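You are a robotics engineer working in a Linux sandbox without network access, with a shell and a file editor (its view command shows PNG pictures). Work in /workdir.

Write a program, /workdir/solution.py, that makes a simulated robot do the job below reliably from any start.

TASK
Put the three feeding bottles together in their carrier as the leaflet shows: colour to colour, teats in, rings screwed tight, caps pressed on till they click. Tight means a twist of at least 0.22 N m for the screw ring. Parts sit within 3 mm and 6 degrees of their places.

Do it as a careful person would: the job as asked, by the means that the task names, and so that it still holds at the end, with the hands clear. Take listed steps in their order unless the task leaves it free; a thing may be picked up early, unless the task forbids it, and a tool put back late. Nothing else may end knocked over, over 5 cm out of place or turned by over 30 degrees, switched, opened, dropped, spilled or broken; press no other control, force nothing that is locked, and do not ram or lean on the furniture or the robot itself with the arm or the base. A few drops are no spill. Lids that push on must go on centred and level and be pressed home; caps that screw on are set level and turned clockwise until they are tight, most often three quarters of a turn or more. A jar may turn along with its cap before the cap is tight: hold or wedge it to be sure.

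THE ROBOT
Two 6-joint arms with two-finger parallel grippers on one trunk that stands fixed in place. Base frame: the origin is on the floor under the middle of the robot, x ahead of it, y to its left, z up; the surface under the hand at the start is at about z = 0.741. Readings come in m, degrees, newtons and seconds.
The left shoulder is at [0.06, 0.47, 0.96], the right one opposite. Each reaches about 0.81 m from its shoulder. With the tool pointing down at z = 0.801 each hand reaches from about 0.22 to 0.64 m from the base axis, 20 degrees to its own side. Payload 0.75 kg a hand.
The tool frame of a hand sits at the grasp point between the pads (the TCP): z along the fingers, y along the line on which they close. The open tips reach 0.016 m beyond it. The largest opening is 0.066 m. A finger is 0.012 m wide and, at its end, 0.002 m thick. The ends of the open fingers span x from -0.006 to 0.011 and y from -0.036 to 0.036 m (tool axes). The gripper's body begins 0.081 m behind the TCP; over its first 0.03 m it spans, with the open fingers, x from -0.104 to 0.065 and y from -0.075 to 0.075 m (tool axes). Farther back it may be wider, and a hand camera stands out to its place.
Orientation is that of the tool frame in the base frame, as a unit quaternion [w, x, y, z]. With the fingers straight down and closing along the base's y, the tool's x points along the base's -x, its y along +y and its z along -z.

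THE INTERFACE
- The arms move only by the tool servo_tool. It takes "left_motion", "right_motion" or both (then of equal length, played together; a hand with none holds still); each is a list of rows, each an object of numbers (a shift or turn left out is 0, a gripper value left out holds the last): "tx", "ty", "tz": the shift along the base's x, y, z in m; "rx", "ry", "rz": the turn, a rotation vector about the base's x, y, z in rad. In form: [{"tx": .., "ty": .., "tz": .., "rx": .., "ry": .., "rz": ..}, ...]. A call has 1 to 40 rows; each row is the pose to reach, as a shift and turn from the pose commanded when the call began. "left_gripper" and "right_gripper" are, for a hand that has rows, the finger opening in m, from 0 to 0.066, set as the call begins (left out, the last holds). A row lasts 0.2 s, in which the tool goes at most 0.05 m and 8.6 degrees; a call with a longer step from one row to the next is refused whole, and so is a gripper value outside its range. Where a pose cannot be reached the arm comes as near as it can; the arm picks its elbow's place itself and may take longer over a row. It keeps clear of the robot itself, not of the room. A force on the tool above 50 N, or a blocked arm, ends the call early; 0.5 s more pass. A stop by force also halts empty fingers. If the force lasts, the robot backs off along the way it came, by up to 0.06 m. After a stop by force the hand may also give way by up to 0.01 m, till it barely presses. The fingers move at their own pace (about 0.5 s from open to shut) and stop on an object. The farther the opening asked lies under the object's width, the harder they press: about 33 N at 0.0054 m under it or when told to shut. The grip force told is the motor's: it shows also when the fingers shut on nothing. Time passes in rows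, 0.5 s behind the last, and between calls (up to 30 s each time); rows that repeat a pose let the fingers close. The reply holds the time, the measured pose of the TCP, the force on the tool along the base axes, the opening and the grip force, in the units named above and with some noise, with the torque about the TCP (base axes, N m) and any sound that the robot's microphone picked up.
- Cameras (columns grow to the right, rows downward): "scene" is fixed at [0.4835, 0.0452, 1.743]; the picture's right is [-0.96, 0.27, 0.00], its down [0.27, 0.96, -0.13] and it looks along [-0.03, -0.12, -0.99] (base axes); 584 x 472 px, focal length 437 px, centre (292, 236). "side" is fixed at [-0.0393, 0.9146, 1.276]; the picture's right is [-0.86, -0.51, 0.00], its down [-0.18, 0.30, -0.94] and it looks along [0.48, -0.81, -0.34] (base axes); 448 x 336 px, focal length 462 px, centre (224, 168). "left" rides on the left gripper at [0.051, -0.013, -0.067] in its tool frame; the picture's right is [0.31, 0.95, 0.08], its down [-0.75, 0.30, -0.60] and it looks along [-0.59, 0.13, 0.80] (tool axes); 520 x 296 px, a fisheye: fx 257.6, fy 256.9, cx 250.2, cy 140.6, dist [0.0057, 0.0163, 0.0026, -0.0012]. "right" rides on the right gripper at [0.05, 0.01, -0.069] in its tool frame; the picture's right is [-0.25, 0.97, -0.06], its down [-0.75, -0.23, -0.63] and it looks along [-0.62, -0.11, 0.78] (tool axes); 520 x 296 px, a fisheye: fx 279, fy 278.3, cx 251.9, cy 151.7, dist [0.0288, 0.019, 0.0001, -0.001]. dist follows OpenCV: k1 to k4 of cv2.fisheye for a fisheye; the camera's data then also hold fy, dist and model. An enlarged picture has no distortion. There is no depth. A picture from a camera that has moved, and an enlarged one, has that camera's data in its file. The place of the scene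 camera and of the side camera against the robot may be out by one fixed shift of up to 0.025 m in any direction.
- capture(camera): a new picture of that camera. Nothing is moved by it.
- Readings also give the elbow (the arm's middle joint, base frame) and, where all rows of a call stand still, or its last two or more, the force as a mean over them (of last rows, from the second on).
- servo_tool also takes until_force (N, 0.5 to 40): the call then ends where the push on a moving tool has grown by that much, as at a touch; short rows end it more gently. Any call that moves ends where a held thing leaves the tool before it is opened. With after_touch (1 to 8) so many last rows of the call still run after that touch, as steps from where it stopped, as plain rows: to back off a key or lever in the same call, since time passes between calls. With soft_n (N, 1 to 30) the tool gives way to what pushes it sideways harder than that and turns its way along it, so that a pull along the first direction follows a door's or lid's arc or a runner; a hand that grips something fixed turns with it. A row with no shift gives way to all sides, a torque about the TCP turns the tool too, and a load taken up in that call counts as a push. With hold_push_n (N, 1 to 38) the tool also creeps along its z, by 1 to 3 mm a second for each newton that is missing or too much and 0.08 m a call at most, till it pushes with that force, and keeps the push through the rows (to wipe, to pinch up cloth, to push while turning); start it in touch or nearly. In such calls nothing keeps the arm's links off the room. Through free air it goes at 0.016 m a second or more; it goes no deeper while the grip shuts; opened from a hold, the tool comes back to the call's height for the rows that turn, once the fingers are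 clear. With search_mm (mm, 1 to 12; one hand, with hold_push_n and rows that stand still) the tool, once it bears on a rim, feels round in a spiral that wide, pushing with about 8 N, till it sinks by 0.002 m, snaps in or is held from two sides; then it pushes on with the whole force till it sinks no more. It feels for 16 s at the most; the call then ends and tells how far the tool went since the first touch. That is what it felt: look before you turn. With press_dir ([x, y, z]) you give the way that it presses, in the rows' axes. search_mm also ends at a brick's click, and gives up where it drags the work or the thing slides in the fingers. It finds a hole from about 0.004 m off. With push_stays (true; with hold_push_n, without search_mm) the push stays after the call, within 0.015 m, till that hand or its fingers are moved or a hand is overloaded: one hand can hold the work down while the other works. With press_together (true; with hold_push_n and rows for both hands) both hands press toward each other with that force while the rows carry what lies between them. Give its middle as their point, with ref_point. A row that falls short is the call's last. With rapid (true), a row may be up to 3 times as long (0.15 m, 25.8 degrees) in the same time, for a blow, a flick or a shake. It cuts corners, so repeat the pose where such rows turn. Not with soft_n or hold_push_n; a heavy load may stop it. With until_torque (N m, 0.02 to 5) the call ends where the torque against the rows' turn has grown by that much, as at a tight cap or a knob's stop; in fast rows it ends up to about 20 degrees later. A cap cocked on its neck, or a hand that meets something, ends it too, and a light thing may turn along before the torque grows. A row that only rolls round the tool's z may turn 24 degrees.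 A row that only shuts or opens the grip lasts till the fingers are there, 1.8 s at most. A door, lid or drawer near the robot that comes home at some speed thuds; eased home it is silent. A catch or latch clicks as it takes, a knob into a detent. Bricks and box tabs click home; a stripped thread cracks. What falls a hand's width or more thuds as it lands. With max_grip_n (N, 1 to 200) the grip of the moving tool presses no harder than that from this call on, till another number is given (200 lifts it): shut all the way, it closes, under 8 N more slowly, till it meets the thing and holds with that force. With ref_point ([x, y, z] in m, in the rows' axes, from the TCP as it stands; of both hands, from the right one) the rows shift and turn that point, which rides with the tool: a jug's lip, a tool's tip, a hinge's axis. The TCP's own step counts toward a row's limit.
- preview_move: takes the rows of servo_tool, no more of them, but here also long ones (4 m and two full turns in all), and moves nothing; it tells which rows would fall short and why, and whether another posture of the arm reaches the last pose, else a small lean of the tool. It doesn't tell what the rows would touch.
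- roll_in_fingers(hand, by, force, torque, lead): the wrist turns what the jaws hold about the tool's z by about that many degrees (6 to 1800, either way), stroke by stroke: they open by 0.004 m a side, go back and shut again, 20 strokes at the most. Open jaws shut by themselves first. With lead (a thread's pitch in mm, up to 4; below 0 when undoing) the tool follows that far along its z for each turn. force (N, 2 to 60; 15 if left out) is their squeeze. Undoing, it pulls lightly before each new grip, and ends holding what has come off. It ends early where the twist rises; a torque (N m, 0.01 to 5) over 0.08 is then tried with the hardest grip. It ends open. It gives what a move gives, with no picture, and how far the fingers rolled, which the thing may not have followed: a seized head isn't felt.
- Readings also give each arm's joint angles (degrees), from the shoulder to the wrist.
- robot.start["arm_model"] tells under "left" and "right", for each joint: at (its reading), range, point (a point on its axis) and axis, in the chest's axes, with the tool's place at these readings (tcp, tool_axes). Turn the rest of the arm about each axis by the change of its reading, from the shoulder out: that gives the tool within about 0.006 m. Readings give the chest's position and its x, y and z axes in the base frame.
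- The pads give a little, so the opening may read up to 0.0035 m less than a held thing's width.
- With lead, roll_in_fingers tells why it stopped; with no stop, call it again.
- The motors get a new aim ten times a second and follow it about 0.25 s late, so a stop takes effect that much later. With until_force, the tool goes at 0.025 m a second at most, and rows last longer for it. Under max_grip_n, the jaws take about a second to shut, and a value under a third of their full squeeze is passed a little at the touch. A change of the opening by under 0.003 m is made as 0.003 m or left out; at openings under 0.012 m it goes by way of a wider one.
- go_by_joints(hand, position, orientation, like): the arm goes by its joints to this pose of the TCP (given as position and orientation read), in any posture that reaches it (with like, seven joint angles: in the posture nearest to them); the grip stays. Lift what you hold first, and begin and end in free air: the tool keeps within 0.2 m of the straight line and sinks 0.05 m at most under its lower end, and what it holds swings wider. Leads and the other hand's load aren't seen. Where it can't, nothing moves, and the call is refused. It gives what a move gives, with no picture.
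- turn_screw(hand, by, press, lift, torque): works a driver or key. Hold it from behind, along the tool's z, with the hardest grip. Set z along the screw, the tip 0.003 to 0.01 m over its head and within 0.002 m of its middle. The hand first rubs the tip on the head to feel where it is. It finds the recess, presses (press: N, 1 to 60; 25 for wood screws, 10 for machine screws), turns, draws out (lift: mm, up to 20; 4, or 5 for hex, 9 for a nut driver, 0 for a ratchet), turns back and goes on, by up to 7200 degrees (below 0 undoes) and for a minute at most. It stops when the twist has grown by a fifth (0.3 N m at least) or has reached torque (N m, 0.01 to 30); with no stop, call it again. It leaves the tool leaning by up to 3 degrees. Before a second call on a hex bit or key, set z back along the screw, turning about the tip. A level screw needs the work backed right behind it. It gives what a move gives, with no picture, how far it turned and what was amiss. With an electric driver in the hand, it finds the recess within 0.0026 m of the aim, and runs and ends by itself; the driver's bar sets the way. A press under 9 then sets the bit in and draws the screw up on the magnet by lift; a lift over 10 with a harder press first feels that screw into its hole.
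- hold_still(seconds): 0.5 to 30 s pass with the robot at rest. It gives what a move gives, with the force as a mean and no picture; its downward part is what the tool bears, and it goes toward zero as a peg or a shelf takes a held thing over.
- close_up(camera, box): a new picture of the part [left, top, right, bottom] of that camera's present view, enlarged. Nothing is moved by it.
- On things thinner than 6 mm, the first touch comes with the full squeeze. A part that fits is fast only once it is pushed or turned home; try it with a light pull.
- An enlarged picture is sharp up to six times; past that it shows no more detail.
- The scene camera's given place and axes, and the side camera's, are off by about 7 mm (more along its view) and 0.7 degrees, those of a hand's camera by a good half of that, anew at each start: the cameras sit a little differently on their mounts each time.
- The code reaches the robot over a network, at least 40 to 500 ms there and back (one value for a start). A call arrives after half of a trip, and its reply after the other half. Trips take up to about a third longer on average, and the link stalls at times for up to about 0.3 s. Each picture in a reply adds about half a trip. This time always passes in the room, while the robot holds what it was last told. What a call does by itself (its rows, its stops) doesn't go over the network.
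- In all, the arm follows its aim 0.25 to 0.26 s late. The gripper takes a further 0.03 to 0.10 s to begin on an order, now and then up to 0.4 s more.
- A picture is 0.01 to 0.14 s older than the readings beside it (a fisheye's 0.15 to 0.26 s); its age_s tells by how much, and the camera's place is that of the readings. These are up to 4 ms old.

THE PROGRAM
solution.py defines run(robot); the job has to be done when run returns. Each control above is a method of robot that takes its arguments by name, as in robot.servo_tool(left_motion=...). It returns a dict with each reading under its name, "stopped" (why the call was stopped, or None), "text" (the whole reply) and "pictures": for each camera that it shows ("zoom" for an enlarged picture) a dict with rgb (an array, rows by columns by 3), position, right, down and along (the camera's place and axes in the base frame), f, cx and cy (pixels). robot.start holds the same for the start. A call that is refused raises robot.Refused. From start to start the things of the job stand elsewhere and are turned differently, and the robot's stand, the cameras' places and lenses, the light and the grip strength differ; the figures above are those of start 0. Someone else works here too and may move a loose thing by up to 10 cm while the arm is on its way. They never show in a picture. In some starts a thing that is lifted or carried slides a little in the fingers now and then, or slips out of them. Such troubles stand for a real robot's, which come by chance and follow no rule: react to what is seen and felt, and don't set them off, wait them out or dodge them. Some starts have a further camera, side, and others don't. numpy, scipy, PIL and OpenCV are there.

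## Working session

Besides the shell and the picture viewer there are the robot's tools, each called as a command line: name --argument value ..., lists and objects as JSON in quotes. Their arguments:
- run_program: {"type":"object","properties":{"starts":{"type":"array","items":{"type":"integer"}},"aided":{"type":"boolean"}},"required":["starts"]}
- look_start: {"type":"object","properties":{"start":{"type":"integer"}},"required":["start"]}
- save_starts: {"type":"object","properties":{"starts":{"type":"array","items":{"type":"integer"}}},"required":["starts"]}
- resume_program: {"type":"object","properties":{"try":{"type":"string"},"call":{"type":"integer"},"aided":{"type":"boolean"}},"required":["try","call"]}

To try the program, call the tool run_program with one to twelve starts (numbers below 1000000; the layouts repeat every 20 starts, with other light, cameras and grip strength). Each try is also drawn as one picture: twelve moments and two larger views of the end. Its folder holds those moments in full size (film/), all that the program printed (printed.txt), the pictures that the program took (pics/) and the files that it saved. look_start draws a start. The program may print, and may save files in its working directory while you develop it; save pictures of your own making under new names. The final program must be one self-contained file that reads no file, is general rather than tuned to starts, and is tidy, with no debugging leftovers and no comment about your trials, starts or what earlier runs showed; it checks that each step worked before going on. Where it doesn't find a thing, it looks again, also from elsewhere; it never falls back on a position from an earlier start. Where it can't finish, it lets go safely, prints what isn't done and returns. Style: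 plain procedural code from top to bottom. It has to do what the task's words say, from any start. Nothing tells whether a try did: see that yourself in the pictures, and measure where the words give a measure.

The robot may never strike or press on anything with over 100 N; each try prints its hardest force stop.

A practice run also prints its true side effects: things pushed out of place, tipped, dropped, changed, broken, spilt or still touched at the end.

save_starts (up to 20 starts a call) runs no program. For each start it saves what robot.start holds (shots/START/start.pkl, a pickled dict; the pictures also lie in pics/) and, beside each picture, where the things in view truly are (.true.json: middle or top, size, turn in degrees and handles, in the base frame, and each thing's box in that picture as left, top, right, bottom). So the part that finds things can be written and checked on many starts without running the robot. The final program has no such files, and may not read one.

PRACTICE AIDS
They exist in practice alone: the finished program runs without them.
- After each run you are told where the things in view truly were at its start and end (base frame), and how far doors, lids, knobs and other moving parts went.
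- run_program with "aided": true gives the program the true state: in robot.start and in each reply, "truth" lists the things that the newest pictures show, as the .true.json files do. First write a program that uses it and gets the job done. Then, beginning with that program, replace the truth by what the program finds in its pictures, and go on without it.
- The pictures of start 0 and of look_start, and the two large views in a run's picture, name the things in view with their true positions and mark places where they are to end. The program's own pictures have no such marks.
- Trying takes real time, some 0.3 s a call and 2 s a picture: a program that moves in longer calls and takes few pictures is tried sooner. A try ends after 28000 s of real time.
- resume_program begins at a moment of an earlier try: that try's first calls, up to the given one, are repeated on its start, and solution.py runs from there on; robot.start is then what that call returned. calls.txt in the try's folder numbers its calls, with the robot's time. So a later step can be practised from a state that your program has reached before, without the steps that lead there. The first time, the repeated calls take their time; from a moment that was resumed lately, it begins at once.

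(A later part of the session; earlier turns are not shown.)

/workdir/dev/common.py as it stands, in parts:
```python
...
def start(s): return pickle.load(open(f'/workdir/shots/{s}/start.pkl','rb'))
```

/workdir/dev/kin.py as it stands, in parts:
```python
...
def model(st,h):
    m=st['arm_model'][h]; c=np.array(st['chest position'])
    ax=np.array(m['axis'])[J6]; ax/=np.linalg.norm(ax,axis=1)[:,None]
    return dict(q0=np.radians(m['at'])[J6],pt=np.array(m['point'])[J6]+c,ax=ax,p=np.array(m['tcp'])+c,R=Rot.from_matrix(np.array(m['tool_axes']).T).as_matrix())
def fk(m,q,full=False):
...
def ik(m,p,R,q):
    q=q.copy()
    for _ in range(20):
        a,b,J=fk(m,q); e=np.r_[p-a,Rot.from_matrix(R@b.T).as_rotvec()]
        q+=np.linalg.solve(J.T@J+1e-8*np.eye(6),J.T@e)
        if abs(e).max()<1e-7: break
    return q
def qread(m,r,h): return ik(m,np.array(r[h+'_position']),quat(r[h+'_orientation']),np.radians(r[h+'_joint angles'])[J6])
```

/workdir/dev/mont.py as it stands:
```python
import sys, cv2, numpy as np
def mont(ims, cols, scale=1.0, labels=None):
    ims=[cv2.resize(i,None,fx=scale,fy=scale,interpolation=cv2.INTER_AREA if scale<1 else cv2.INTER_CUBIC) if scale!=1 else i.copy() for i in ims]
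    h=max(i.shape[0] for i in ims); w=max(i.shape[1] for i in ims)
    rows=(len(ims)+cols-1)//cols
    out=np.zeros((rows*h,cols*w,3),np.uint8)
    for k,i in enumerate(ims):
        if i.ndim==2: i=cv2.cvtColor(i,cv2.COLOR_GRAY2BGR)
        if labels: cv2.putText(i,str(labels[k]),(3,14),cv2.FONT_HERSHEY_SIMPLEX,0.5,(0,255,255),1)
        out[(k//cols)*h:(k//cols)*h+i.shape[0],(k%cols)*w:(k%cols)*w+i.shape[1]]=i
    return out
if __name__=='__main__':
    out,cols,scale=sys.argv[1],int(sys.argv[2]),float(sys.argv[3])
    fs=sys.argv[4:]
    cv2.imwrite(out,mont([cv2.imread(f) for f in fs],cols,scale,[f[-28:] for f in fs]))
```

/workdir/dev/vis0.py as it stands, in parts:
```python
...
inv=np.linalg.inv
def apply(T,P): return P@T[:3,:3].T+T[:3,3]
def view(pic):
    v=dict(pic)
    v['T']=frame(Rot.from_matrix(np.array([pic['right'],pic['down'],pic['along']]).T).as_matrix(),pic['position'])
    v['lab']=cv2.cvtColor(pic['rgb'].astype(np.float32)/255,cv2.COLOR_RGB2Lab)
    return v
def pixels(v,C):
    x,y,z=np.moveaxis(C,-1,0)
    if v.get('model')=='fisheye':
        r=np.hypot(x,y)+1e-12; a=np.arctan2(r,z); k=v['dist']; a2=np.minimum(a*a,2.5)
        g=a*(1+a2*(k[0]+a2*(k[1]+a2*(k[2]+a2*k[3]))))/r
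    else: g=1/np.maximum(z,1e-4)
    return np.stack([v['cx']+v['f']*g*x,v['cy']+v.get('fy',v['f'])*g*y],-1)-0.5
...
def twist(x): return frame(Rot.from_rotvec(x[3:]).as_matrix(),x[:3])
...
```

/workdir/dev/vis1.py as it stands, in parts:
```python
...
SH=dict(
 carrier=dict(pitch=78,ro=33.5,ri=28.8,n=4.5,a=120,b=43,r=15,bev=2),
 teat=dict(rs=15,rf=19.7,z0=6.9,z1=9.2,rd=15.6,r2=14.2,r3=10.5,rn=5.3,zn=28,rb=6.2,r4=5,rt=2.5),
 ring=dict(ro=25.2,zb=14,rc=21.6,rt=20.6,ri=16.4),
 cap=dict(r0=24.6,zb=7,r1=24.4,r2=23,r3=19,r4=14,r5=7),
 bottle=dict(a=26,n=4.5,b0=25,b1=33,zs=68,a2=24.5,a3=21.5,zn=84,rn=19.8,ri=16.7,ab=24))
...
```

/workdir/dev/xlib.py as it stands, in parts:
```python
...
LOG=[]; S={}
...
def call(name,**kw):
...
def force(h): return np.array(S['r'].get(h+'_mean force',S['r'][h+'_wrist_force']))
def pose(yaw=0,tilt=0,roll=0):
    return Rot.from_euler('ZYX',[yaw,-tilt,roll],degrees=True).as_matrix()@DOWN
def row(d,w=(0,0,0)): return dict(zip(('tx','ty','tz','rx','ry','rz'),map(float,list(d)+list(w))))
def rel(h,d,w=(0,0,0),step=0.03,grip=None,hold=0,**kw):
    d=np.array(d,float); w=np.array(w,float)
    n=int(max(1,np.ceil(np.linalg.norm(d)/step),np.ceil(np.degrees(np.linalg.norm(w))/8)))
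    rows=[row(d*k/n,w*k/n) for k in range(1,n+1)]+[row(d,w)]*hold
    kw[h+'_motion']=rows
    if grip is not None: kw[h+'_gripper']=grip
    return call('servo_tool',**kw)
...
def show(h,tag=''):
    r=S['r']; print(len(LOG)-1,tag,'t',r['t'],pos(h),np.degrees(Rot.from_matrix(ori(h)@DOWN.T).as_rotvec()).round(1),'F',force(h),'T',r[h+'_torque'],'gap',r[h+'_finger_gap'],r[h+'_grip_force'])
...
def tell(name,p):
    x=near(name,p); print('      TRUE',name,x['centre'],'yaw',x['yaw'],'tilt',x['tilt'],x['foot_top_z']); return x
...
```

```bash
cd /workdir; cat > dev/a1.py <<'E'
import sys,pickle; sys.path.insert(0,'dev')
from kin import *
np.set_printoptions(precision=2,suppress=True,linewidth=200,floatmode='fixed',sign=' ')
L=pickle.load(open('runs/003_start0/log.pkl','rb'))
st=L[0][2]
for h in('right','left'):
    m=model(st,h)
    pc=np.array(st[h+'_position']); Rc=np.diag([-1.,1,-1])
    D=[]
    for i,(n,kw,r) in enumerate(L):
        if n!='servo_tool' or h+'_motion' not in kw: continue
        q=qread(m,r,h); w=kw[h+'_motion'][-1]
        pc,Rc=(pc+[w['tx'],w['ty'],w['tz']],Rot.from_rotvec([w['rx'],w['ry'],w['rz']]).as_matrix()@Rc)
        qc=ik(m,pc,Rc,q); p,R,J,A,P=fk(m,q,True)
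        D.append((i,qc-q,np.array(r.get(h+'_mean force',r[h+'_wrist_force'])),np.array(r[h+'_torque']),J,A,P,p))
    for name in('wrist','tcp','mid'):
        T=np.array([-(np.cross(A,{'wrist':P[4],'tcp':p,'mid':(p+P[4])/2}[name]-P)@F+A@Tq) for i,e,F,Tq,J,A,P,p in D]); E=np.array([d[1] for d in D])
        Ji=np.array([np.linalg.inv(d[4]) for d in D])
        # e_j = tau_j/K_j + Jinv@c + b_j
        A_=np.concatenate([np.array([np.diag(t) for t in T]),Ji,np.tile(np.eye(6),(len(D),1,1))],2).reshape(-1,18)
        x=np.linalg.lstsq(A_,E.ravel(),rcond=None)[0]; r=(E.ravel()-A_@x).reshape(-1,6)
        print(h,name,'K',1/x[:6],'c',x[6:9]*1000,np.degrees(x[9:12]),'b',np.degrees(x[12:]),'res',np.degrees(r.std(0)))
        if name!='mid':print('     tau range',T.min(0),T.max(0))
E
python3 dev/a1.py
cat > dev/a7.py <<'E'
import sys,pickle; sys.path.insert(0,'dev')
from vis1 import *
from mont import mont
L=pickle.load(open('runs/003_start0/log.pkl','rb'))
ims=[]
for i in(4,9,131,125):
    v=list(L[i][2]['pictures'].values())[0]
    im=(255*(v['rgb'][...,::-1]/255.)**0.5).astype(np.uint8); im=cv2.resize(im,None,fx=1.8,fy=1.8,interpolation=cv2.INTER_CUBIC); ims.append(im)
cv2.imwrite('v/a.png',mont(ims,2))
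E
python3 dev/a7.py
```

```text
right wrist K [ 133.35   96.61   87.78   71.87   44.85  165.11] c [ 0.05 -1.53 -5.65] [ 0.03 -0.39  0.03] b [ 0.13 -0.58 -0.53  0.20  0.30  0.34] res [ 0.14  0.16  0.20  0.11  0.18  0.21]
     tau range [-0.45 -1.86 -1.01 -0.08 -0.17 -0.06] [ 0.34  1.14  0.75  0.09  0.16  0.08]
right tcp K [  153.19 -2348.34   238.24 -1014.59  -503.97   227.98] c [ 0.06 -2.11 -3.85] [-0.06 -0.47  0.03] b [ 0.13 -0.54 -0.55  0.36  0.05  0.30] res [ 0.14  0.58  0.21  0.11  0.22  0.21]
     tau range [-0.45 -1.72 -2.92 -0.24 -2.13 -0.06] [ 0.44  1.14  2.56  0.16  1.98  0.08]
right mid K [ 135.24   70.63  157.89  492.27 -262.98  195.56] c [-0.12 -1.88 -4.55] [-0.02 -0.47  0.06] b [ 0.11 -0.33 -0.62  0.32  0.20  0.32] res [ 0.14  0.36  0.19  0.12  0.22  0.21]
left wrist K [-372.03  119.30   85.47   23.53   65.78  -40.26] c [ 2.99 -0.77 -6.72] [-0.24 -0.15  0.58] b [ 0.12 -1.11  0.44 -0.13 -0.31 -0.18] res [ 0.15  0.17  0.24  0.21  0.25  0.29]
     tau range [-0.20 -1.72 -1.07 -0.12 -0.17 -0.06] [ 0.37  1.14  0.69  0.07  0.17  0.04]
left tcp K [-3016.30   293.97   270.05    42.30 -1797.50   -44.50] c [ 2.03 -1.55 -6.81] [-0.31 -0.04  0.54] b [ 0.03 -0.93  0.46 -0.22 -0.37 -0.21] res [ 0.16  0.43  0.29  0.22  0.28  0.30]
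     tau range [-0.26 -1.73 -3.19 -0.20 -2.04 -0.06] [ 0.65  1.37  1.96  0.10  1.20  0.04]
left mid K [ -885.54   106.54   172.56    27.76 -7362.84   -39.76] c [ 2.81 -1.15 -6.04] [-0.28 -0.10  0.61] b [ 0.10 -0.98  0.61 -0.17 -0.47 -0.21] res [ 0.15  0.28  0.27  0.21  0.27  0.30]
```

View /workdir/v/a.png

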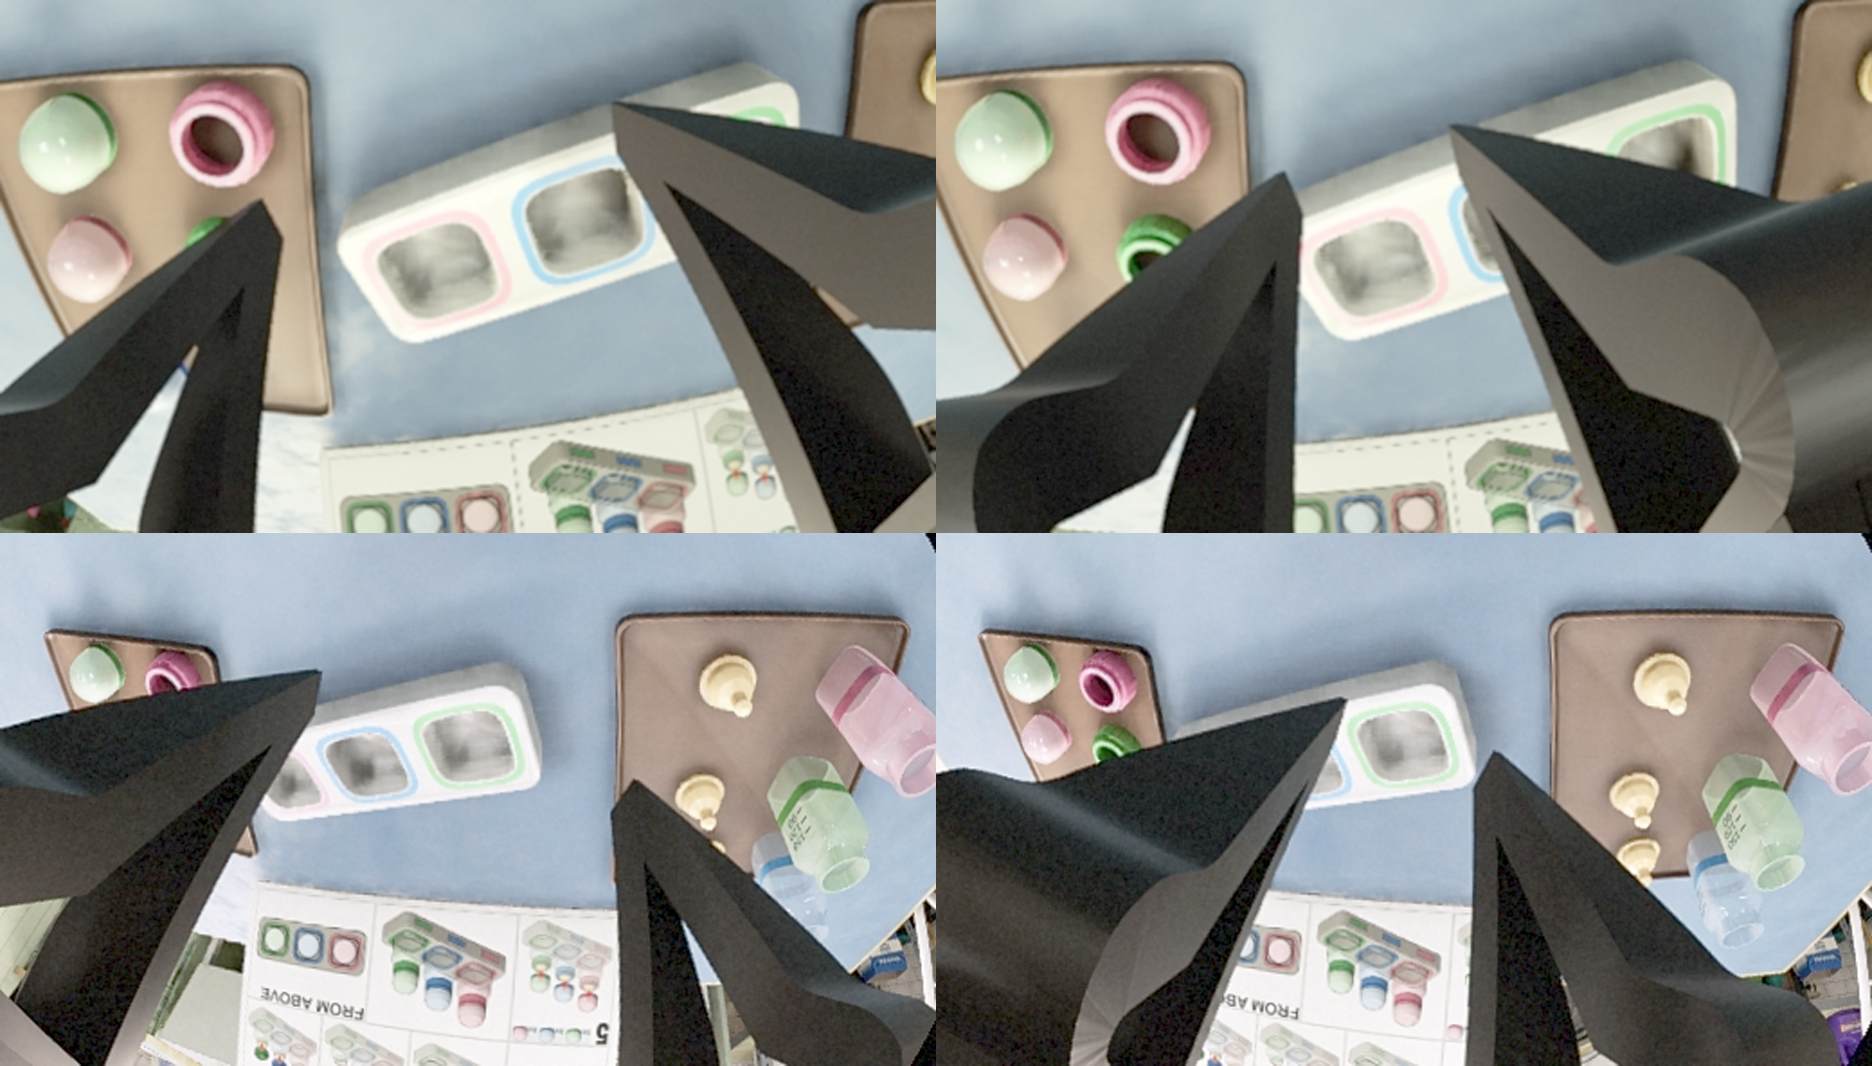

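```bash
cd /workdir; cat > dev/a8.py <<'E'
import sys,pickle; sys.path.insert(0,'dev')
from vis1 import *
from scipy.optimize import least_squares
np.set_printoptions(precision=2,suppress=True,linewidth=200,floatmode='fixed',sign=' ')
L=pickle.load(open('runs/003_start0/log.pkl','rb')); out,SH=pickle.load(open('dev/a5.pkl','rb'))
X={o['h']:o['X'] for o in out}
X={'right':twist(np.r_[-3.58e-3,-.7e-3,3.65e-3,np.radians([.12,-.2,0])])@X['right'],'left':twist(np.r_[-1.9e-3,-1.07e-3,6.1e-3,np.radians([.47,.08,0])])@X['left']}
D=[(4,'right',-.033,[(261,199),(283,238),(255,532),(0,393)]),(4,'right',.033,[(614,102),(616,152),(835,532),(936,155)]),(9,'right',-.015,[(347,172),(365,213),(356,532),(100,365)]),(9,'right',.015,[(516,125),(523,170),(678,532),(830,198)]),
(131,'left',-.033,[(321,137),(316,181),(78,532),(0,197)]),(131,'left',.033,[(634,246),(612,283),(622,532),(880,452)]),(125,'left',-.015,[(409,165),(400,207),(250,532),(110,248)]),(125,'left',.015,[(557,218),(539,257),(532,532),(770,420)])]
for i,h,y,pts in D:
    v=view(L[i][2]['pictures'][h])
    print(h,y,[least_squares(lambda x:pixels(v,apply(inv(X[h]),np.array([x[0],y,x[1]])))-((np.array(p)+.5)/1.8-.5),[0,0],x_scale=.01).x*1000 for p in pts])
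E
python3 dev/a8.py
```

```text
right -0.033 [array([  8.25,  15.30]), array([-1.49, 15.64]), array([-13.35, -39.00]), array([ 27.67, -45.41])]
right 0.033 [array([ 10.07,  13.23]), array([-0.59, 14.89]), array([ -1.77, -55.72]), array([ 31.50, -48.08])]
right -0.015 [array([  8.69,  14.66]), array([-0.66, 15.03]), array([ -8.22, -42.25]), array([ 30.59, -48.11])]
right 0.015 [array([ 13.17,   5.70]), array([  2.63,  10.28]), array([ 16.80, -56.52]), array([ 39.66, -58.92])]
left -0.033 [array([  9.00,  16.02]), array([-2.57, 18.83]), array([  6.57, -56.96]), array([ 35.42, -49.25])]
left 0.033 [array([  8.48,  15.67]), array([-1.28, 14.57]), array([-11.82, -36.08]), array([ 31.06, -46.17])]
left -0.015 [array([19.73, -4.85]), array([-17.25,  41.74]), array([ 38.43, -58.57]), array([ 47.57, -59.87])]
left 0.015 [array([  8.23,  16.07]), array([-0.65, 14.26]), array([ -8.27, -38.93]), array([ 31.50, -44.98])]
```

```bash
cd /workdir; cat > dev/xmot.py <<'E'
def frame(R=np.eye(3),p=(0,0,0)):
    T=np.eye(4); T[:3,:3]=R; T[:3,3]=p; return T
inv=np.linalg.inv
CAL={'right':(np.radians([0.08,0.16,-0.03,-0.18,1.27,-2.61]),np.array([4.61,0.48,1.36])/1000),'left':(np.radians([-0.59,-0.81,0.72,2.70,0.94,2.38]),np.array([6.91,2.02,-1.38])/1000)}
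DB=np.radians([0.17,0.8,0.5,0.05,0.2,0.25])
SL={'left':np.zeros(6),'right':np.zeros(6)}; MD={}
def md(h):
    if h not in MD: MD[h]=model(pickle.load(open('/workdir/shots/0/start.pkl','rb')),h)
    return MD[h]
def qn(h): return qread(md(h),S['r'],h)
def tool(h):
    p,R,_=fk(md(h),qn(h)+CAL[h][0]); return frame(R,p+CAL[h][1])
def solve(h,T,q): return ik(md(h),T[:3,3]-CAL[h][1],T[:3,:3],q+CAL[h][0])-CAL[h][0]
def between(A,B,u):
    w=Rot.from_matrix(B[:3,:3]@A[:3,:3].T).as_rotvec(); return frame(Rot.from_rotvec(w*u).as_matrix()@A[:3,:3],A[:3,3]*(1-u)+B[:3,3]*u)
def err(h,T):
    A=tool(h); return (A[:3,3]-T[:3,3])*1000,np.degrees(Rot.from_matrix(A[:3,:3]@T[:3,:3].T).as_rotvec())
def go(h,*Ts,step=0.03,turn=6,grip=None,hold=0,ff=True,**kw):
    q0=qn(h); A=tool(h); path=[]
    for B in Ts:
        n=int(max(1,np.ceil(np.linalg.norm(B[:3,3]-A[:3,3])/step),np.ceil(np.degrees(Rot.from_matrix(B[:3,:3]@A[:3,:3].T).magnitude())/turn)))
        path+=[between(A,B,k/n) for k in range(1,n+1)]; A=B
    sl=SL[h].copy(); p0,R0,_=fk(md(h),q0+sl); rows=[]; q=q0; ref=q0.copy()
    for T in path:
        q=solve(h,T,q); d=q-ref; mv=abs(d)>np.radians(0.04)
        if ff: sl=np.where(mv,np.sign(d)*DB,sl)
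        ref=np.where(mv,q,ref)
        p,R,_=fk(md(h),q+sl); rows.append(row(p-p0,Rot.from_matrix(R@R0.T).as_rotvec()))
    kw[h+'_motion']=rows+rows[-1:]*hold
    if grip is not None: kw[h+'_gripper']=grip
    r=call('servo_tool',**kw); SL[h]=sl
    e=err(h,Ts[-1]); print(len(LOG)-1,h,'t',r['t'],tool(h)[:3,3],'err',e[0].round(1),e[1].round(1),'dq',np.degrees(qn(h)-q).round(2),'F',force(h).round(1),'T',r[h+'_torque'],'gap',r[h+'_finger_gap'],r[h+'_grip_force'])
    return r
def at(p,yaw=0,tilt=0,roll=0): return frame(pose(yaw,tilt,roll),p)
def up(T,z,x=0,y=0): return frame(p=[x,y,z])@T
def jaw(h,g,**kw):
    r=rel(h,[0,0,0],grip=g,**kw); show(h,'jaw'); return r
def zoom(p,cam='side',w=38):
    v=pickle.load(open('/workdir/shots/0/start.pkl','rb'))['pictures'][cam]; d=np.array(p)-v['position']; z=d@v['along']
    u=v['cx']+v['f']*(d@v['right'])/z; t=v['cy']+v['f']*(d@v['down'])/z
    r=call('close_up',camera=cam,box=[int(u-w),int(t-w*.75),int(u+w),int(t+w*.75)]); cv2.imwrite('z%03d.png'%(len(LOG)-1),r['pictures']['zoom']['rgb'][...,::-1])
def snap(h):
    r=call('capture',camera=h); cv2.imwrite('z%03d.png'%(len(LOG)-1),r['pictures'][h]['rgb'][...,::-1])
E
cat > dev/e2.py <<'E'
def main(robot):
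    h='right'
    go('left',at([0.3,0.4,1.0]))
    c=np.array([0.491,-0.104]); a=np.radians(100); u=np.array([np.cos(a),np.sin(a)])
    p=c-u*0.0372
    T=at([*p,0.775],10,0)
    go(h,up(T,0.06),grip=0.045); go(h,up(T,0.04),step=0.01); go(h,up(T,0.03),step=0.005); go(h,up(T,0.03)); go(h,up(T,0.03)); snap(h)
    go(h,up(T,-0.005),step=0.007); zoom([*p,0.8],w=60); snap(h)
    jaw(h,0.0); tell('bottle carrier',c)
    go(h,up(T,-0.005,-0.03),step=0.007,hold=3); snap(h); tell('bottle carrier',c)
    go(h,up(T,0.005,-0.03),step=0.003,hold=3); tell('bottle carrier',c)
    go(h,up(T,0.015,-0.03),step=0.003,hold=3); tell('bottle carrier',c); zoom([*p,0.8],w=60); tell('bottle carrier',c)
    T2=at([0.38,-0.09,0.775],-20,0)
    go(h,up(T2,0.015),step=0.01,turn=3,hold=3); tell('bottle carrier',c)
    go(h,up(T2,-0.005),step=0.005,hold=3); tell('bottle carrier',c)
    jaw(h,0.045); tell('bottle carrier',c)
    go(h,up(T2,0.06),step=0.015); snap(h); tell('bottle carrier',c)
    go(h,at([0.3,-0.4,0.95]))
    snap('scene')
E
cat dev/kin.py dev/xlib.py dev/xmot.py dev/e2.py > solution.py
```

```text
(no output)
```

run_program --starts '[0]' --aided true

```text
start 0: the program ran to its end; ended at 38 s after 23 calls; force stops 0; side effects: none; picture: runs/005_start0/film.png
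truly, at the start (base frame, m): bottle carrier middle [0.491, -0.104, 0.758], turned 100.0 degrees; feeding bottle middle [0.442, 0.231, 0.791], turned -113.0 degrees; bottle teat middle [0.444, 0.133, 0.765], turned -44.0 degrees; feeding bottle middle [0.611, 0.227, 0.791], turned 16.0 degrees; bottle teat middle [0.539, 0.132, 0.765], turned -121.0 degrees; feeding bottle middle [0.531, 0.218, 0.791], turned -9.0 degrees; bottle teat middle [0.61, 0.152, 0.765], turned 26.0 degrees; screw ring middle [0.416, -0.263, 0.755], turned 132.0 degrees; teat cap middle [0.459, -0.381, 0.763], turned 7.0 degrees; screw ring middle [0.577, -0.342, 0.755], turned -103.0 degrees; teat cap middle [0.565, -0.402, 0.763], turned 146.0 degrees; screw ring middle [0.485, -0.295, 0.755], turned 117.0 degrees; teat cap middle [0.391, -0.347, 0.763], turned 66.0 degrees; ring drying tray middle [0.488, -0.348, 0.747], turned -107.0 degrees; bottle drying tray middle [0.524, 0.169, 0.747], turned -87.0 degrees; leaflet middle [0.794, -0.117, 0.874], turned -92.0 degrees
truly, at the end (base frame, m): bottle carrier middle [0.396, -0.054, 0.763], turned 69.0 degrees; feeding bottle middle [0.442, 0.231, 0.791], turned -113.0 degrees; bottle teat middle [0.444, 0.133, 0.765], turned -44.0 degrees; feeding bottle middle [0.611, 0.227, 0.791], turned 16.0 degrees; bottle teat middle [0.539, 0.132, 0.765], turned -121.0 degrees; feeding bottle middle [0.531, 0.218, 0.791], turned -9.0 degrees; bottle teat middle [0.61, 0.152, 0.765], turned 26.0 degrees; screw ring middle [0.416, -0.263, 0.755], turned 132.0 degrees; teat cap middle [0.459, -0.381, 0.763], turned 7.0 degrees; screw ring middle [0.577, -0.342, 0.755], turned -103.0 degrees; teat cap middle [0.565, -0.402, 0.763], turned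 146.0 degrees; screw ring middle [0.485, -0.295, 0.755], turned 117.0 degrees; teat cap middle [0.391, -0.347, 0.763], turned 66.0 degrees; ring drying tray middle [0.488, -0.348, 0.747], turned -107.0 degrees; bottle drying tray middle [0.524, 0.169, 0.747], turned -87.0 degrees
0.1392  0.8051] err [0.3 1.4 0.1] [ 0.  -0.2 -0. ] dq [ 0.14  0.11 -0.24 -0.11 -0.03  0.19] F [-8.2 -5.   0.1] T [0.11, -0.1, -0.03] gap 0.0449 0.0
8 right t 13.2 [ 0.4955 -0.1409  0.7694] err [-2.  -0.2 -0.6] [ 0.1 -0.3 -0.1] dq [ 0.13 -0.53  1.2  -0.07 -0.98  0.28] F [2.2 0.9 1.7] T [-0.05, 0.17, -0.03] gap 0.0449 0.1
11 jaw t 15.4 [ 0.4949 -0.1387  0.7694] [ 1.  -1.4  7.2] F [1.43 1.4  2.5 ] T [-0.31, -0.14, 0.0] gap 0.0238 33.3
      TRUE bottle carrier [0.491, -0.104, 0.758] yaw 100.0 tilt 0 [0.741, 0.775]
12 right t 17.8 [ 0.4699 -0.1458  0.7688] err [ 2.4 -5.1 -1.2] [-0.4 -0.  -0.6] dq [-0.5   0.03  0.21 -0.33 -0.01  0.24] F [ 9.3  6.3 -4. ] T [-0.11, 0.08, -0.04] gap 0.0238 32.8
      TRUE bottle carrier [0.466, -0.109, 0.758] yaw 99.0 tilt 0 [0.741, 0.775]
14 right t 20.8 [ 0.4645 -0.1367  0.7779] err [-2.9  3.9 -2.1] [-0.4  0.6  0.7] dq [ 0.52  0.71 -0.96  0.05  0.94 -0.19] F [ 1.3  0.9 -6.6] T [-0.1, -0.08, 0.03] gap 0.0238 33.1
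      TRUE bottle carrier [0.46, -0.1, 0.767] yaw 100.0 tilt 0 [0.749, 0.785]
15 right t 23.2 [ 0.4669 -0.1423  0.7883] err [-0.5 -1.6 -1.7] [-0.2  0.5 -0.2] dq [-0.17  0.2  -0.04  0.19  0.3  -0.03] F [ 6.7  5.7 -6.2] T [0.03, -0.15, 0.01] gap 0.0238 32.9
      TRUE bottle carrier [0.463, -0.106, 0.777] yaw 99.0 tilt 0 [0.759, 0.795]
      TRUE bottle carrier [0.463, -0.106, 0.777] yaw 99.0 tilt 0 [0.759, 0.795]
17 right t 27.4 [ 0.3803 -0.0895  0.792 ] err [0.3 0.5 2. ] [-1.1 -1.5  0.2] dq [ 0.75 -0.18 -0.06 -2.17  0.14  1.76] F [ 5.1  6.2 -5.7] T [0.01, -0.06, 0.04] gap 0.0238 33.3
      TRUE bottle carrier [0.396, -0.056, 0.781] yaw 70.0 tilt 2 [0.762, 0.8]
18 right t 30.0 [ 0.3822 -0.0897  0.7757] err [2.2 0.3 5.7] [ 0.3 -0.3  0.1] dq [-0.15 -0.6  -0.12 -0.1   0.33 -0.15] F [-1.1 -1.1  3.5] T [0.32, 0.01, 0.05] gap 0.0238 32.3
      TRUE bottle carrier [0.397, -0.056, 0.765] yaw 70.0 tilt 1 [0.746, 0.785]
19 jaw t 31.4 [ 0.3801 -0.0873  0.7738] [  1.4  -0.6 -22.7] F [-1.03 -1.21  2.35] T [-0.07, 0.04, 0.03] gap 0.0449 0.0
      TRUE bottle carrier [0.396, -0.054, 0.763] yaw 69.0 tilt 3 [0.74, 0.785]
20 right t 33.2 [ 0.3831 -0.0877  0.8355] err [3.1 2.3 0.5] [ 0.1 -0.1 -0.4] dq [-0.09  0.57 -1.17 -0.01  0.51  0.35] F [ 1.4  0.9 -3.2] T [0.07, -0.11, 0.05] gap 0.0449 0.0
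      TRUE bottle carrier [0.396, -0.054, 0.763] yaw 69.0 tilt 3 [0.74, 0.785]
22 right t 37.1 [ 0.2986 -0.3976  0.9595] err [-1.4  2.4  9.5] [ 1.5 -0.3 -0.1] dq [-0.46 -1.38 -0.73  1.44  1.37 -0.88] F [5. 1. 0.] T [-0.02, -0.16, 0.01] gap 0.0449 0.1
```

```bash
cd /workdir; R=runs/005_start0; head -7 $R/printed.txt;  python3 dev/mont.py v/a.png 3 1 $R/z*.png
```

```text
1 left t 3.1 [0.2988 0.3987 1.0061] err [-1.2 -1.3  6.1] [-0.7  0.2  0.2] dq [-0.21 -0.41 -0.84  0.74  1.22 -0.19] F [ 4.5 -1.3  1.2] T [-0.02, 0.11, 0.05] gap 0.066 0.0
2 right t 5.6 [ 0.4952 -0.144   0.8264] err [-2.3 -3.3 -8.6] [-0.2  0.4 -0.4] dq [-0.15  0.14  1.47  0.03 -1.16  0.21] F [-8.3 -5.1 -0.6] T [0.03, -0.12, 0.02] gap 0.0449 0.1
3 right t 6.9 [ 0.498  -0.1404  0.8159] err [0.5 0.2 0.9] [-0.1  0.2  0.4] dq [-0.01  0.2  -0.58  0.    0.57 -0.45] F [-7.2 -6.2  1.3] T [-0.17, 0.07, 0.0] gap 0.0449 0.0
4 right t 8.3 [ 0.4972 -0.1404  0.8069] err [-0.3  0.2  1.9] [ 0.  -0.2 -0. ] dq [ 0.07 -0.31  0.21 -0.11 -0.06  0.13] F [1.4 1.6 2.4] T [-0.02, 0.13, -0.03] gap 0.0449 0.1
5 right t 9.4 [ 0.4972 -0.1415  0.8044] err [-0.2 -0.9 -0.6] [-0.   0.2 -0. ] dq [-0.1  -0.01  0.13  0.1   0.01 -0.12] F [-6.5 -5.4  1.1] T [-0.08, 0.01, -0.02] gap 0.0449 0.0
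6 right t 10.5 [ 0.4978 -0.1392  0.8051] err [0.3 1.4 0.1] [ 0.  -0.2 -0. ] dq [ 0.14  0.11 -0.24 -0.11 -0.03  0.19] F [-8.2 -5.   0.1] T [0.11, -0.1, -0.03] gap 0.0449 0.0
8 right t 13.2 [ 0.4955 -0.1409  0.7694] err [-2.  -0.2 -0.6] [ 0.1 -0.3 -0.1] dq [ 0.13 -0.53  1.2  -0.07 -0.98  0.28] F [2.2 0.9 1.7] T [-0.05, 0.17, -0.03] gap 0.0449 0.1
```

View /workdir/v/a.png

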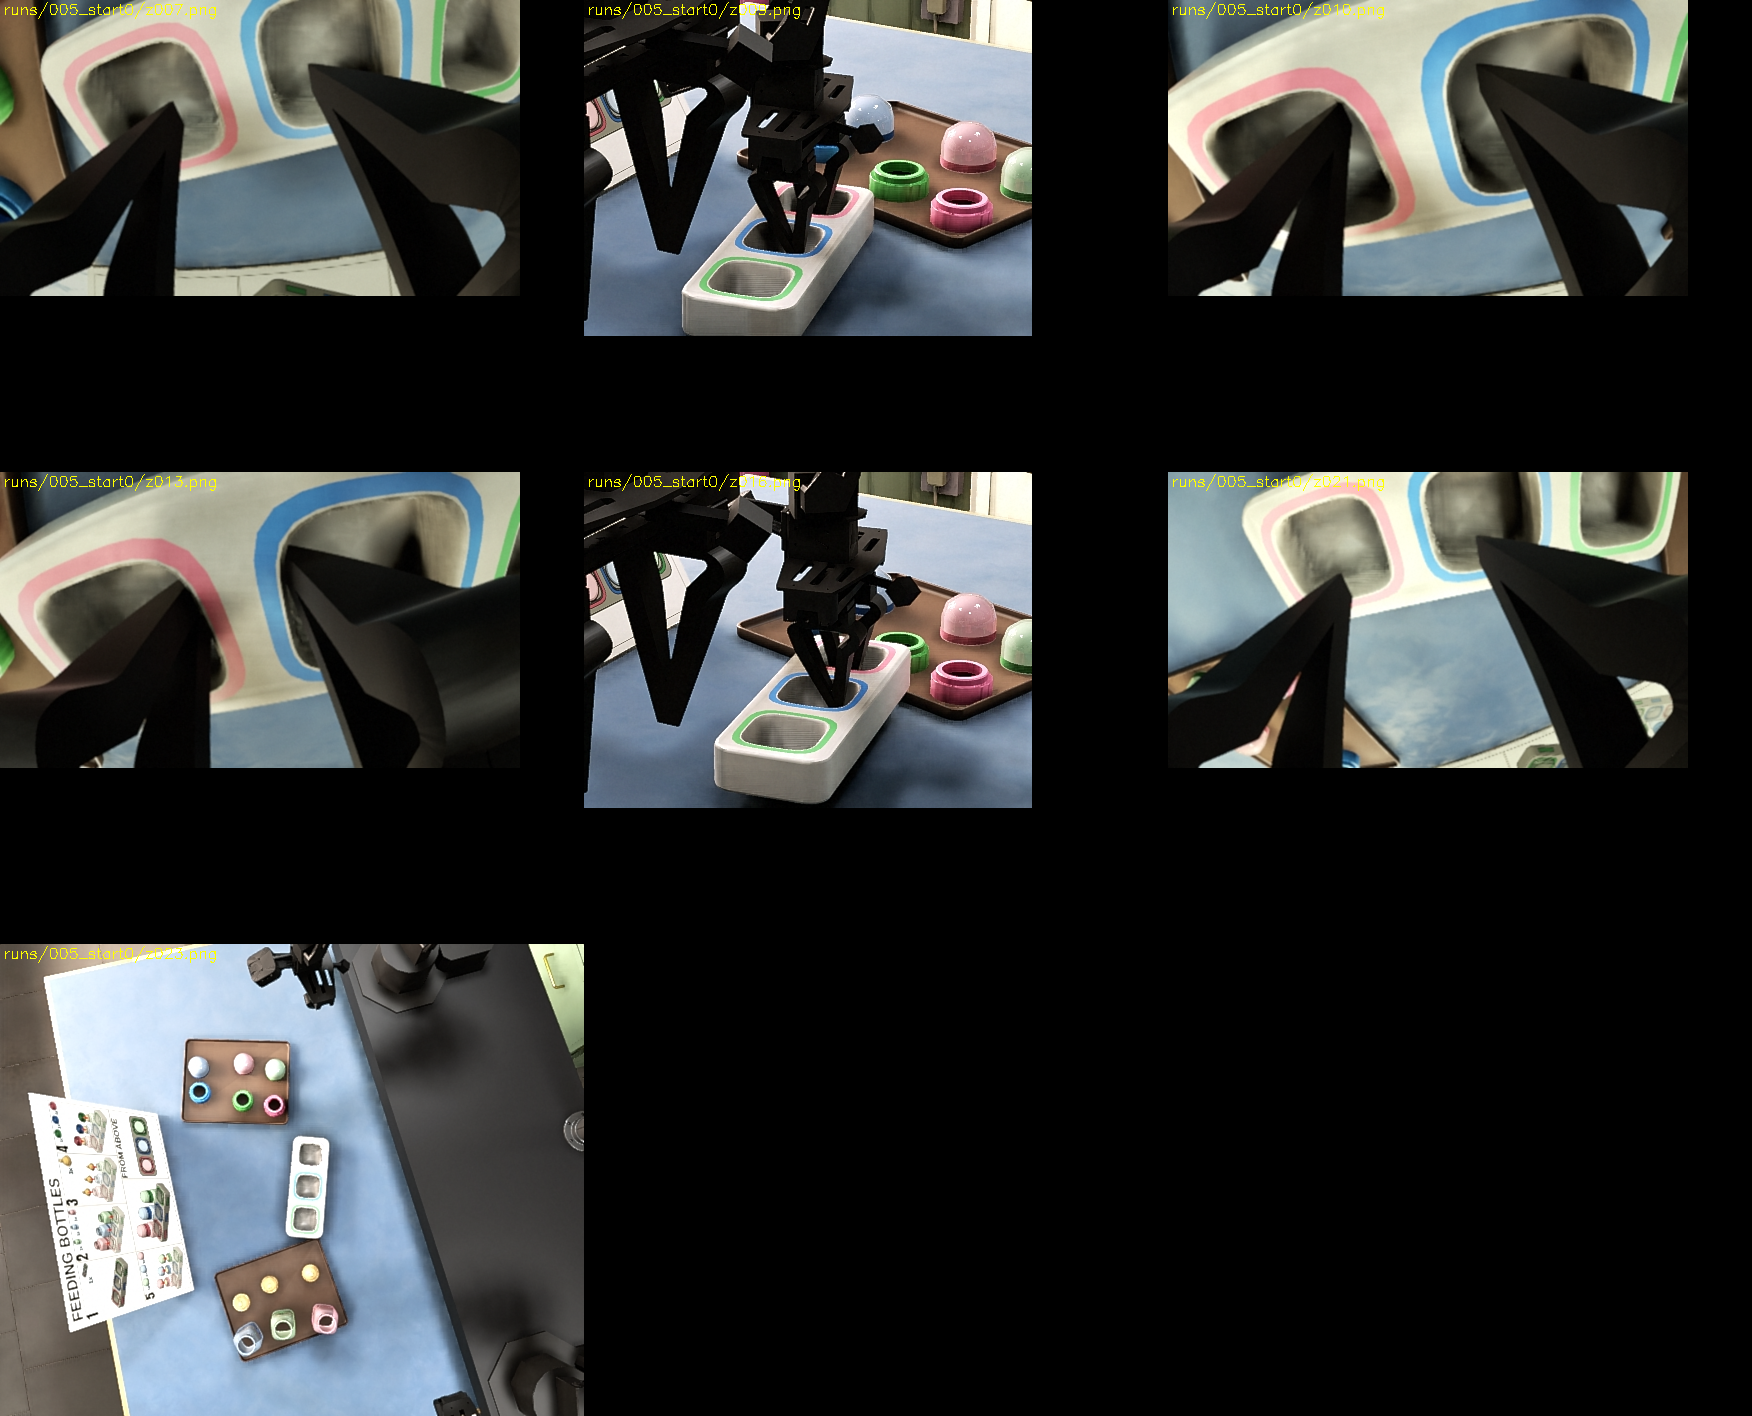

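```bash
cd /workdir; cat > dev/a1.py <<'E'
import sys,pickle; sys.path.insert(0,'dev')
from kin import *
np.set_printoptions(precision=2,suppress=True,linewidth=200,floatmode='fixed',sign=' ')
for run,lo,hi in(('003',17,34),('003',81,120),('005',0,10)):
  L=pickle.load(open(f'runs/{run}_start0/log.pkl','rb'))
  st=L[0][2]
  for h in('right',):
    m=model(st,h); qp=qread(m,st,h)
    pc=np.array(st[h+'_position']); Rc=np.diag([-1.,1,-1])
    for i,(n,kw,r) in enumerate(L):
        if n!='servo_tool' or h+'_motion' not in kw: continue
        q=qread(m,r,h); w=kw[h+'_motion'][-1]
        pc,Rc=(pc+[w['tx'],w['ty'],w['tz']],Rot.from_rotvec([w['rx'],w['ry'],w['rz']]).as_matrix()@Rc)
        qc=ik(m,pc,Rc,q); p,R,J,A,P=fk(m,q,True)
        F,Tq=np.array(r.get(h+'_mean force',r[h+'_wrist_force'])),np.array(r[h+'_torque'])
        tau=-(np.cross(A,P[4]-P)@F+A@Tq)
        if lo<i<hi: print(i,'r %.2f'%np.linalg.norm((P[4]-P[1])[:2]),'dq',np.sign(np.round(np.degrees(q-qp)*3))[[0,1,2,4]].astype(int),'e',np.degrees(qc-q)[[0,1,2,4]],'tau',tau[[0,1,2,4]],'ep',(pc-p)*1000,'mean' if h+'_mean force' in r else '')
        qp=q
E
python3 dev/a1.py
```

```text
18 r 0.46 dq [ 0  0  0  0] e [-0.10  0.05 -0.26 -0.76] tau [-0.16  0.99 -0.78  0.15] ep [ 3.40  2.20  0.90] mean
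19 r 0.47 dq [-1  1 -1  1] e [-0.03 -0.15  0.07 -0.89] tau [-0.09  0.90 -0.81  0.14] ep [ 2.20  1.90  0.90] mean
20 r 0.47 dq [ 0  1 -1  0] e [-0.04 -0.10 -0.10 -0.78] tau [-0.09  0.79 -0.89  0.14] ep [ 2.60  2.10  1.30] mean
21 r 0.47 dq [-1  1 -1  1] e [-0.03 -0.09  0.14 -1.02] tau [-0.17  0.79 -0.85  0.16] ep [ 2.20  1.90  0.10] mean
22 r 0.47 dq [ 0  1 -1  0] e [-0.03 -0.06  0.07 -0.98] tau [-0.16  0.81 -0.90  0.13] ep [ 2.40  2.00  0.20] mean
23 r 0.47 dq [ 0  0  0  0] e [ 0.16 -0.33  0.52 -1.24] tau [ 0.03  0.20 -0.42 -0.03] ep [ 0.60  2.20  0.20] mean
24 r 0.47 dq [ 0  0  0 -1] e [ 0.33 -0.55  0.89 -1.23] tau [-0.14 -0.04  0.27 -0.17] ep [-1.60  2.00  0.20] mean
25 r 0.47 dq [ 1  0  1 -1] e [ 0.32 -0.83  1.01 -1.23] tau [-0.05 -0.17  0.67 -0.03] ep [-1.80  1.70  1.90] mean
26 r 0.47 dq [ 0  0  1  0] e [ 0.35 -1.11  1.14 -1.33] tau [ 0.08 -0.68  0.71 -0.09] ep [-1.80  1.60  3.50] mean
27 r 0.47 dq [ 1  0  1  0] e [ 0.29 -1.41  1.00 -1.37] tau [ 0.05 -1.37  0.68 -0.15] ep [-0.60  2.10  6.60] mean
28 r 0.47 dq [ 1 -1  1 -1] e [ 0.28 -1.50  0.92 -1.28] tau [ 0.07 -1.61  0.64 -0.15] ep [-0.60  2.40  7.70] mean
29 r 0.47 dq [ 0  0  1 -1] e [ 0.35 -1.62  0.99 -1.23] tau [ 0.06 -1.75  0.62 -0.13] ep [-1.30  2.50  8.30] mean
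30 r 0.47 dq [ 1 -1  1  0] e [ 0.27 -1.60  1.10 -1.36] tau [ 0.06 -1.60  0.64 -0.13] ep [-1.00  1.90  7.60] mean
31 r 0.47 dq [ 0  0  0  0] e [ 0.10 -1.34  0.67 -1.19] tau [ 0.00 -1.19  0.08  0.01] ep [ 1.00  1.90  7.60] mean
32 r 0.47 dq [ 0  0  0  0] e [-0.07 -1.07  0.25 -1.04] tau [-0.10 -0.74 -0.82  0.12] ep [ 3.00  1.90  7.50] mean
33 r 0.47 dq [-1  0 -1  1] e [-0.01 -0.81  0.17 -1.14] tau [-0.04 -0.28 -0.88  0.10] ep [ 3.20  2.40  5.80] mean
82 r 0.51 dq [ 1  1 -1  1] e [ 0.03 -0.38  0.49 -1.08] tau [ 0.10  1.03 -0.60  0.15] ep [ 1.50  1.10  0.90] mean
84 r 0.51 dq [ 0  1  1 -1] e [-0.21 -0.13  0.63 -1.38] tau [-0.09  1.14  0.69  0.14] ep [ 2.30  0.10 -1.90] mean
86 r 0.47 dq [-1 -1  1  1] e [-0.18 -1.95  1.61 -1.19] tau [-0.07 -1.46  0.75  0.16] ep [-2.10 -2.40  7.40] mean
88 r 0.51 dq [-1  1 -1 -1] e [-0.04 -0.45  0.61 -1.49] tau [-0.17  0.67 -0.90 -0.13] ep [ 2.50  1.40  0.90] mean
90 r 0.52 dq [-1  1 -1  1] e [-0.05 -0.46  0.61 -1.48] tau [ 0.04  1.05 -0.62 -0.00] ep [ 3.00  0.70  1.00] mean
92 r 0.55 dq [ 1  1 -1  1] e [ 0.33 -0.81  1.15 -1.64] tau [ 0.29  0.92 -0.66  0.13] ep [-0.80  3.30  1.60] mean
94 r 0.56 dq [-1  1 -1  1] e [-0.19 -0.87  1.31 -1.63] tau [-0.07  0.75 -0.15 -0.13] ep [ 2.40 -0.10  1.70] mean
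96 r 0.43 dq [-1 -1  1 -1] e [-0.09 -1.45  0.87 -1.17] tau [-0.17 -1.68  0.64 -0.15] ep [ 0.60  0.00  9.20] mean
98 r 0.40 dq [ 0 -1  1 -1] e [-0.06 -0.78  0.91 -1.90] tau [ 0.02 -1.00  0.69 -0.11] ep [ 0.90  0.10  5.70] mean
100 r 0.46 dq [ 1  1 -1  1] e [ 0.17  0.02  0.04 -0.95] tau [-0.02  0.87 -0.67  0.11] ep [ 0.60  3.60  0.50] mean
102 r 0.49 dq [-1  1 -1 -1] e [-0.17  0.28 -0.62 -0.66] tau [-0.19  0.77 -0.88 -0.01] ep [ 4.80  2.20  1.80] mean
104 r 0.36 dq [-1 -1  1 -1] e [ 0.19 -0.79  0.91 -1.93] tau [-0.09 -1.26  0.59 -0.17] ep [ 1.00  1.30  2.90] mean
106 r 0.38 dq [-1  1 -1  1] e [-0.08  0.37 -0.26 -0.81] tau [ 0.27  0.86 -0.80  0.15] ep [ 4.00  0.90 -1.20] mean
108 r 0.39 dq [-1  1  1 -1] e [-0.13  0.38  0.53 -1.08] tau [-0.07  0.60  0.62 -0.15] ep [-0.40 -0.50 -4.80] mean
110 r 0.44 dq [ 0  1 -1  1] e [-0.22  0.41 -0.66 -0.69] tau [ 0.00  0.66 -0.84  0.13] ep [ 5.60  1.30 -0.40] mean
112 r 0.50 dq [-1  1 -1  1] e [ 0.15 -0.16  0.09 -0.96] tau [ 0.12  0.87 -0.75  0.11] ep [ 2.80  1.90  1.00] mean
114 r 0.43 dq [ 1 -1  1 -1] e [ 0.01 -1.33  1.01 -1.64] tau [-0.11 -1.46  0.71 -0.11] ep [ 1.90  0.80  5.50] mean
116 r 0.28 dq [ 1 -1  1 -1] e [ 0.13 -0.20  0.79 -2.05] tau [ 0.05 -1.13  0.69 -0.16] ep [ 0.40  1.80  1.00] mean
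118 r 0.31 dq [ 1 -1 -1  1] e [ 0.08  0.11  0.17 -1.51] tau [-0.11 -0.09 -0.88  0.10] ep [ 3.00  2.70 -1.20] mean
2 r 0.54 dq [ 1  1 -1 -1] e [ 0.36 -0.18 -0.34 -0.54] tau [-0.52  0.43 -1.01  0.11] ep [ 1.40  4.91  3.53] 
3 r 0.54 dq [ 0  1 -1 -1] e [ 0.36 -0.42  0.32 -1.57] tau [ 0.32  1.08 -0.75 -0.16] ep [ 1.89  5.45  2.56] 
4 r 0.54 dq [ 0  1  1 -1] e [ 0.30 -0.14  1.17 -1.53] tau [-0.20  1.09  0.78 -0.12] ep [-2.22  1.87 -4.27] 
5 r 0.54 dq [-1  1  0  0] e [ 0.05 -0.13  0.05 -1.15] tau [ 0.23  0.91 -0.68 -0.06] ep [ 3.16  2.61  1.17] 
6 r 0.54 dq [ 1  0 -1  0] e [ 0.26 -0.24  0.28 -1.11] tau [-0.51  0.63 -0.86  0.15] ep [ 1.10  3.52  1.04] 
8 r 0.54 dq [ 0  1  1 -1] e [-0.21  0.21  0.25 -0.62] tau [ 0.36  0.73  0.60 -0.17] ep [ 1.09 -1.44 -3.17] 
```

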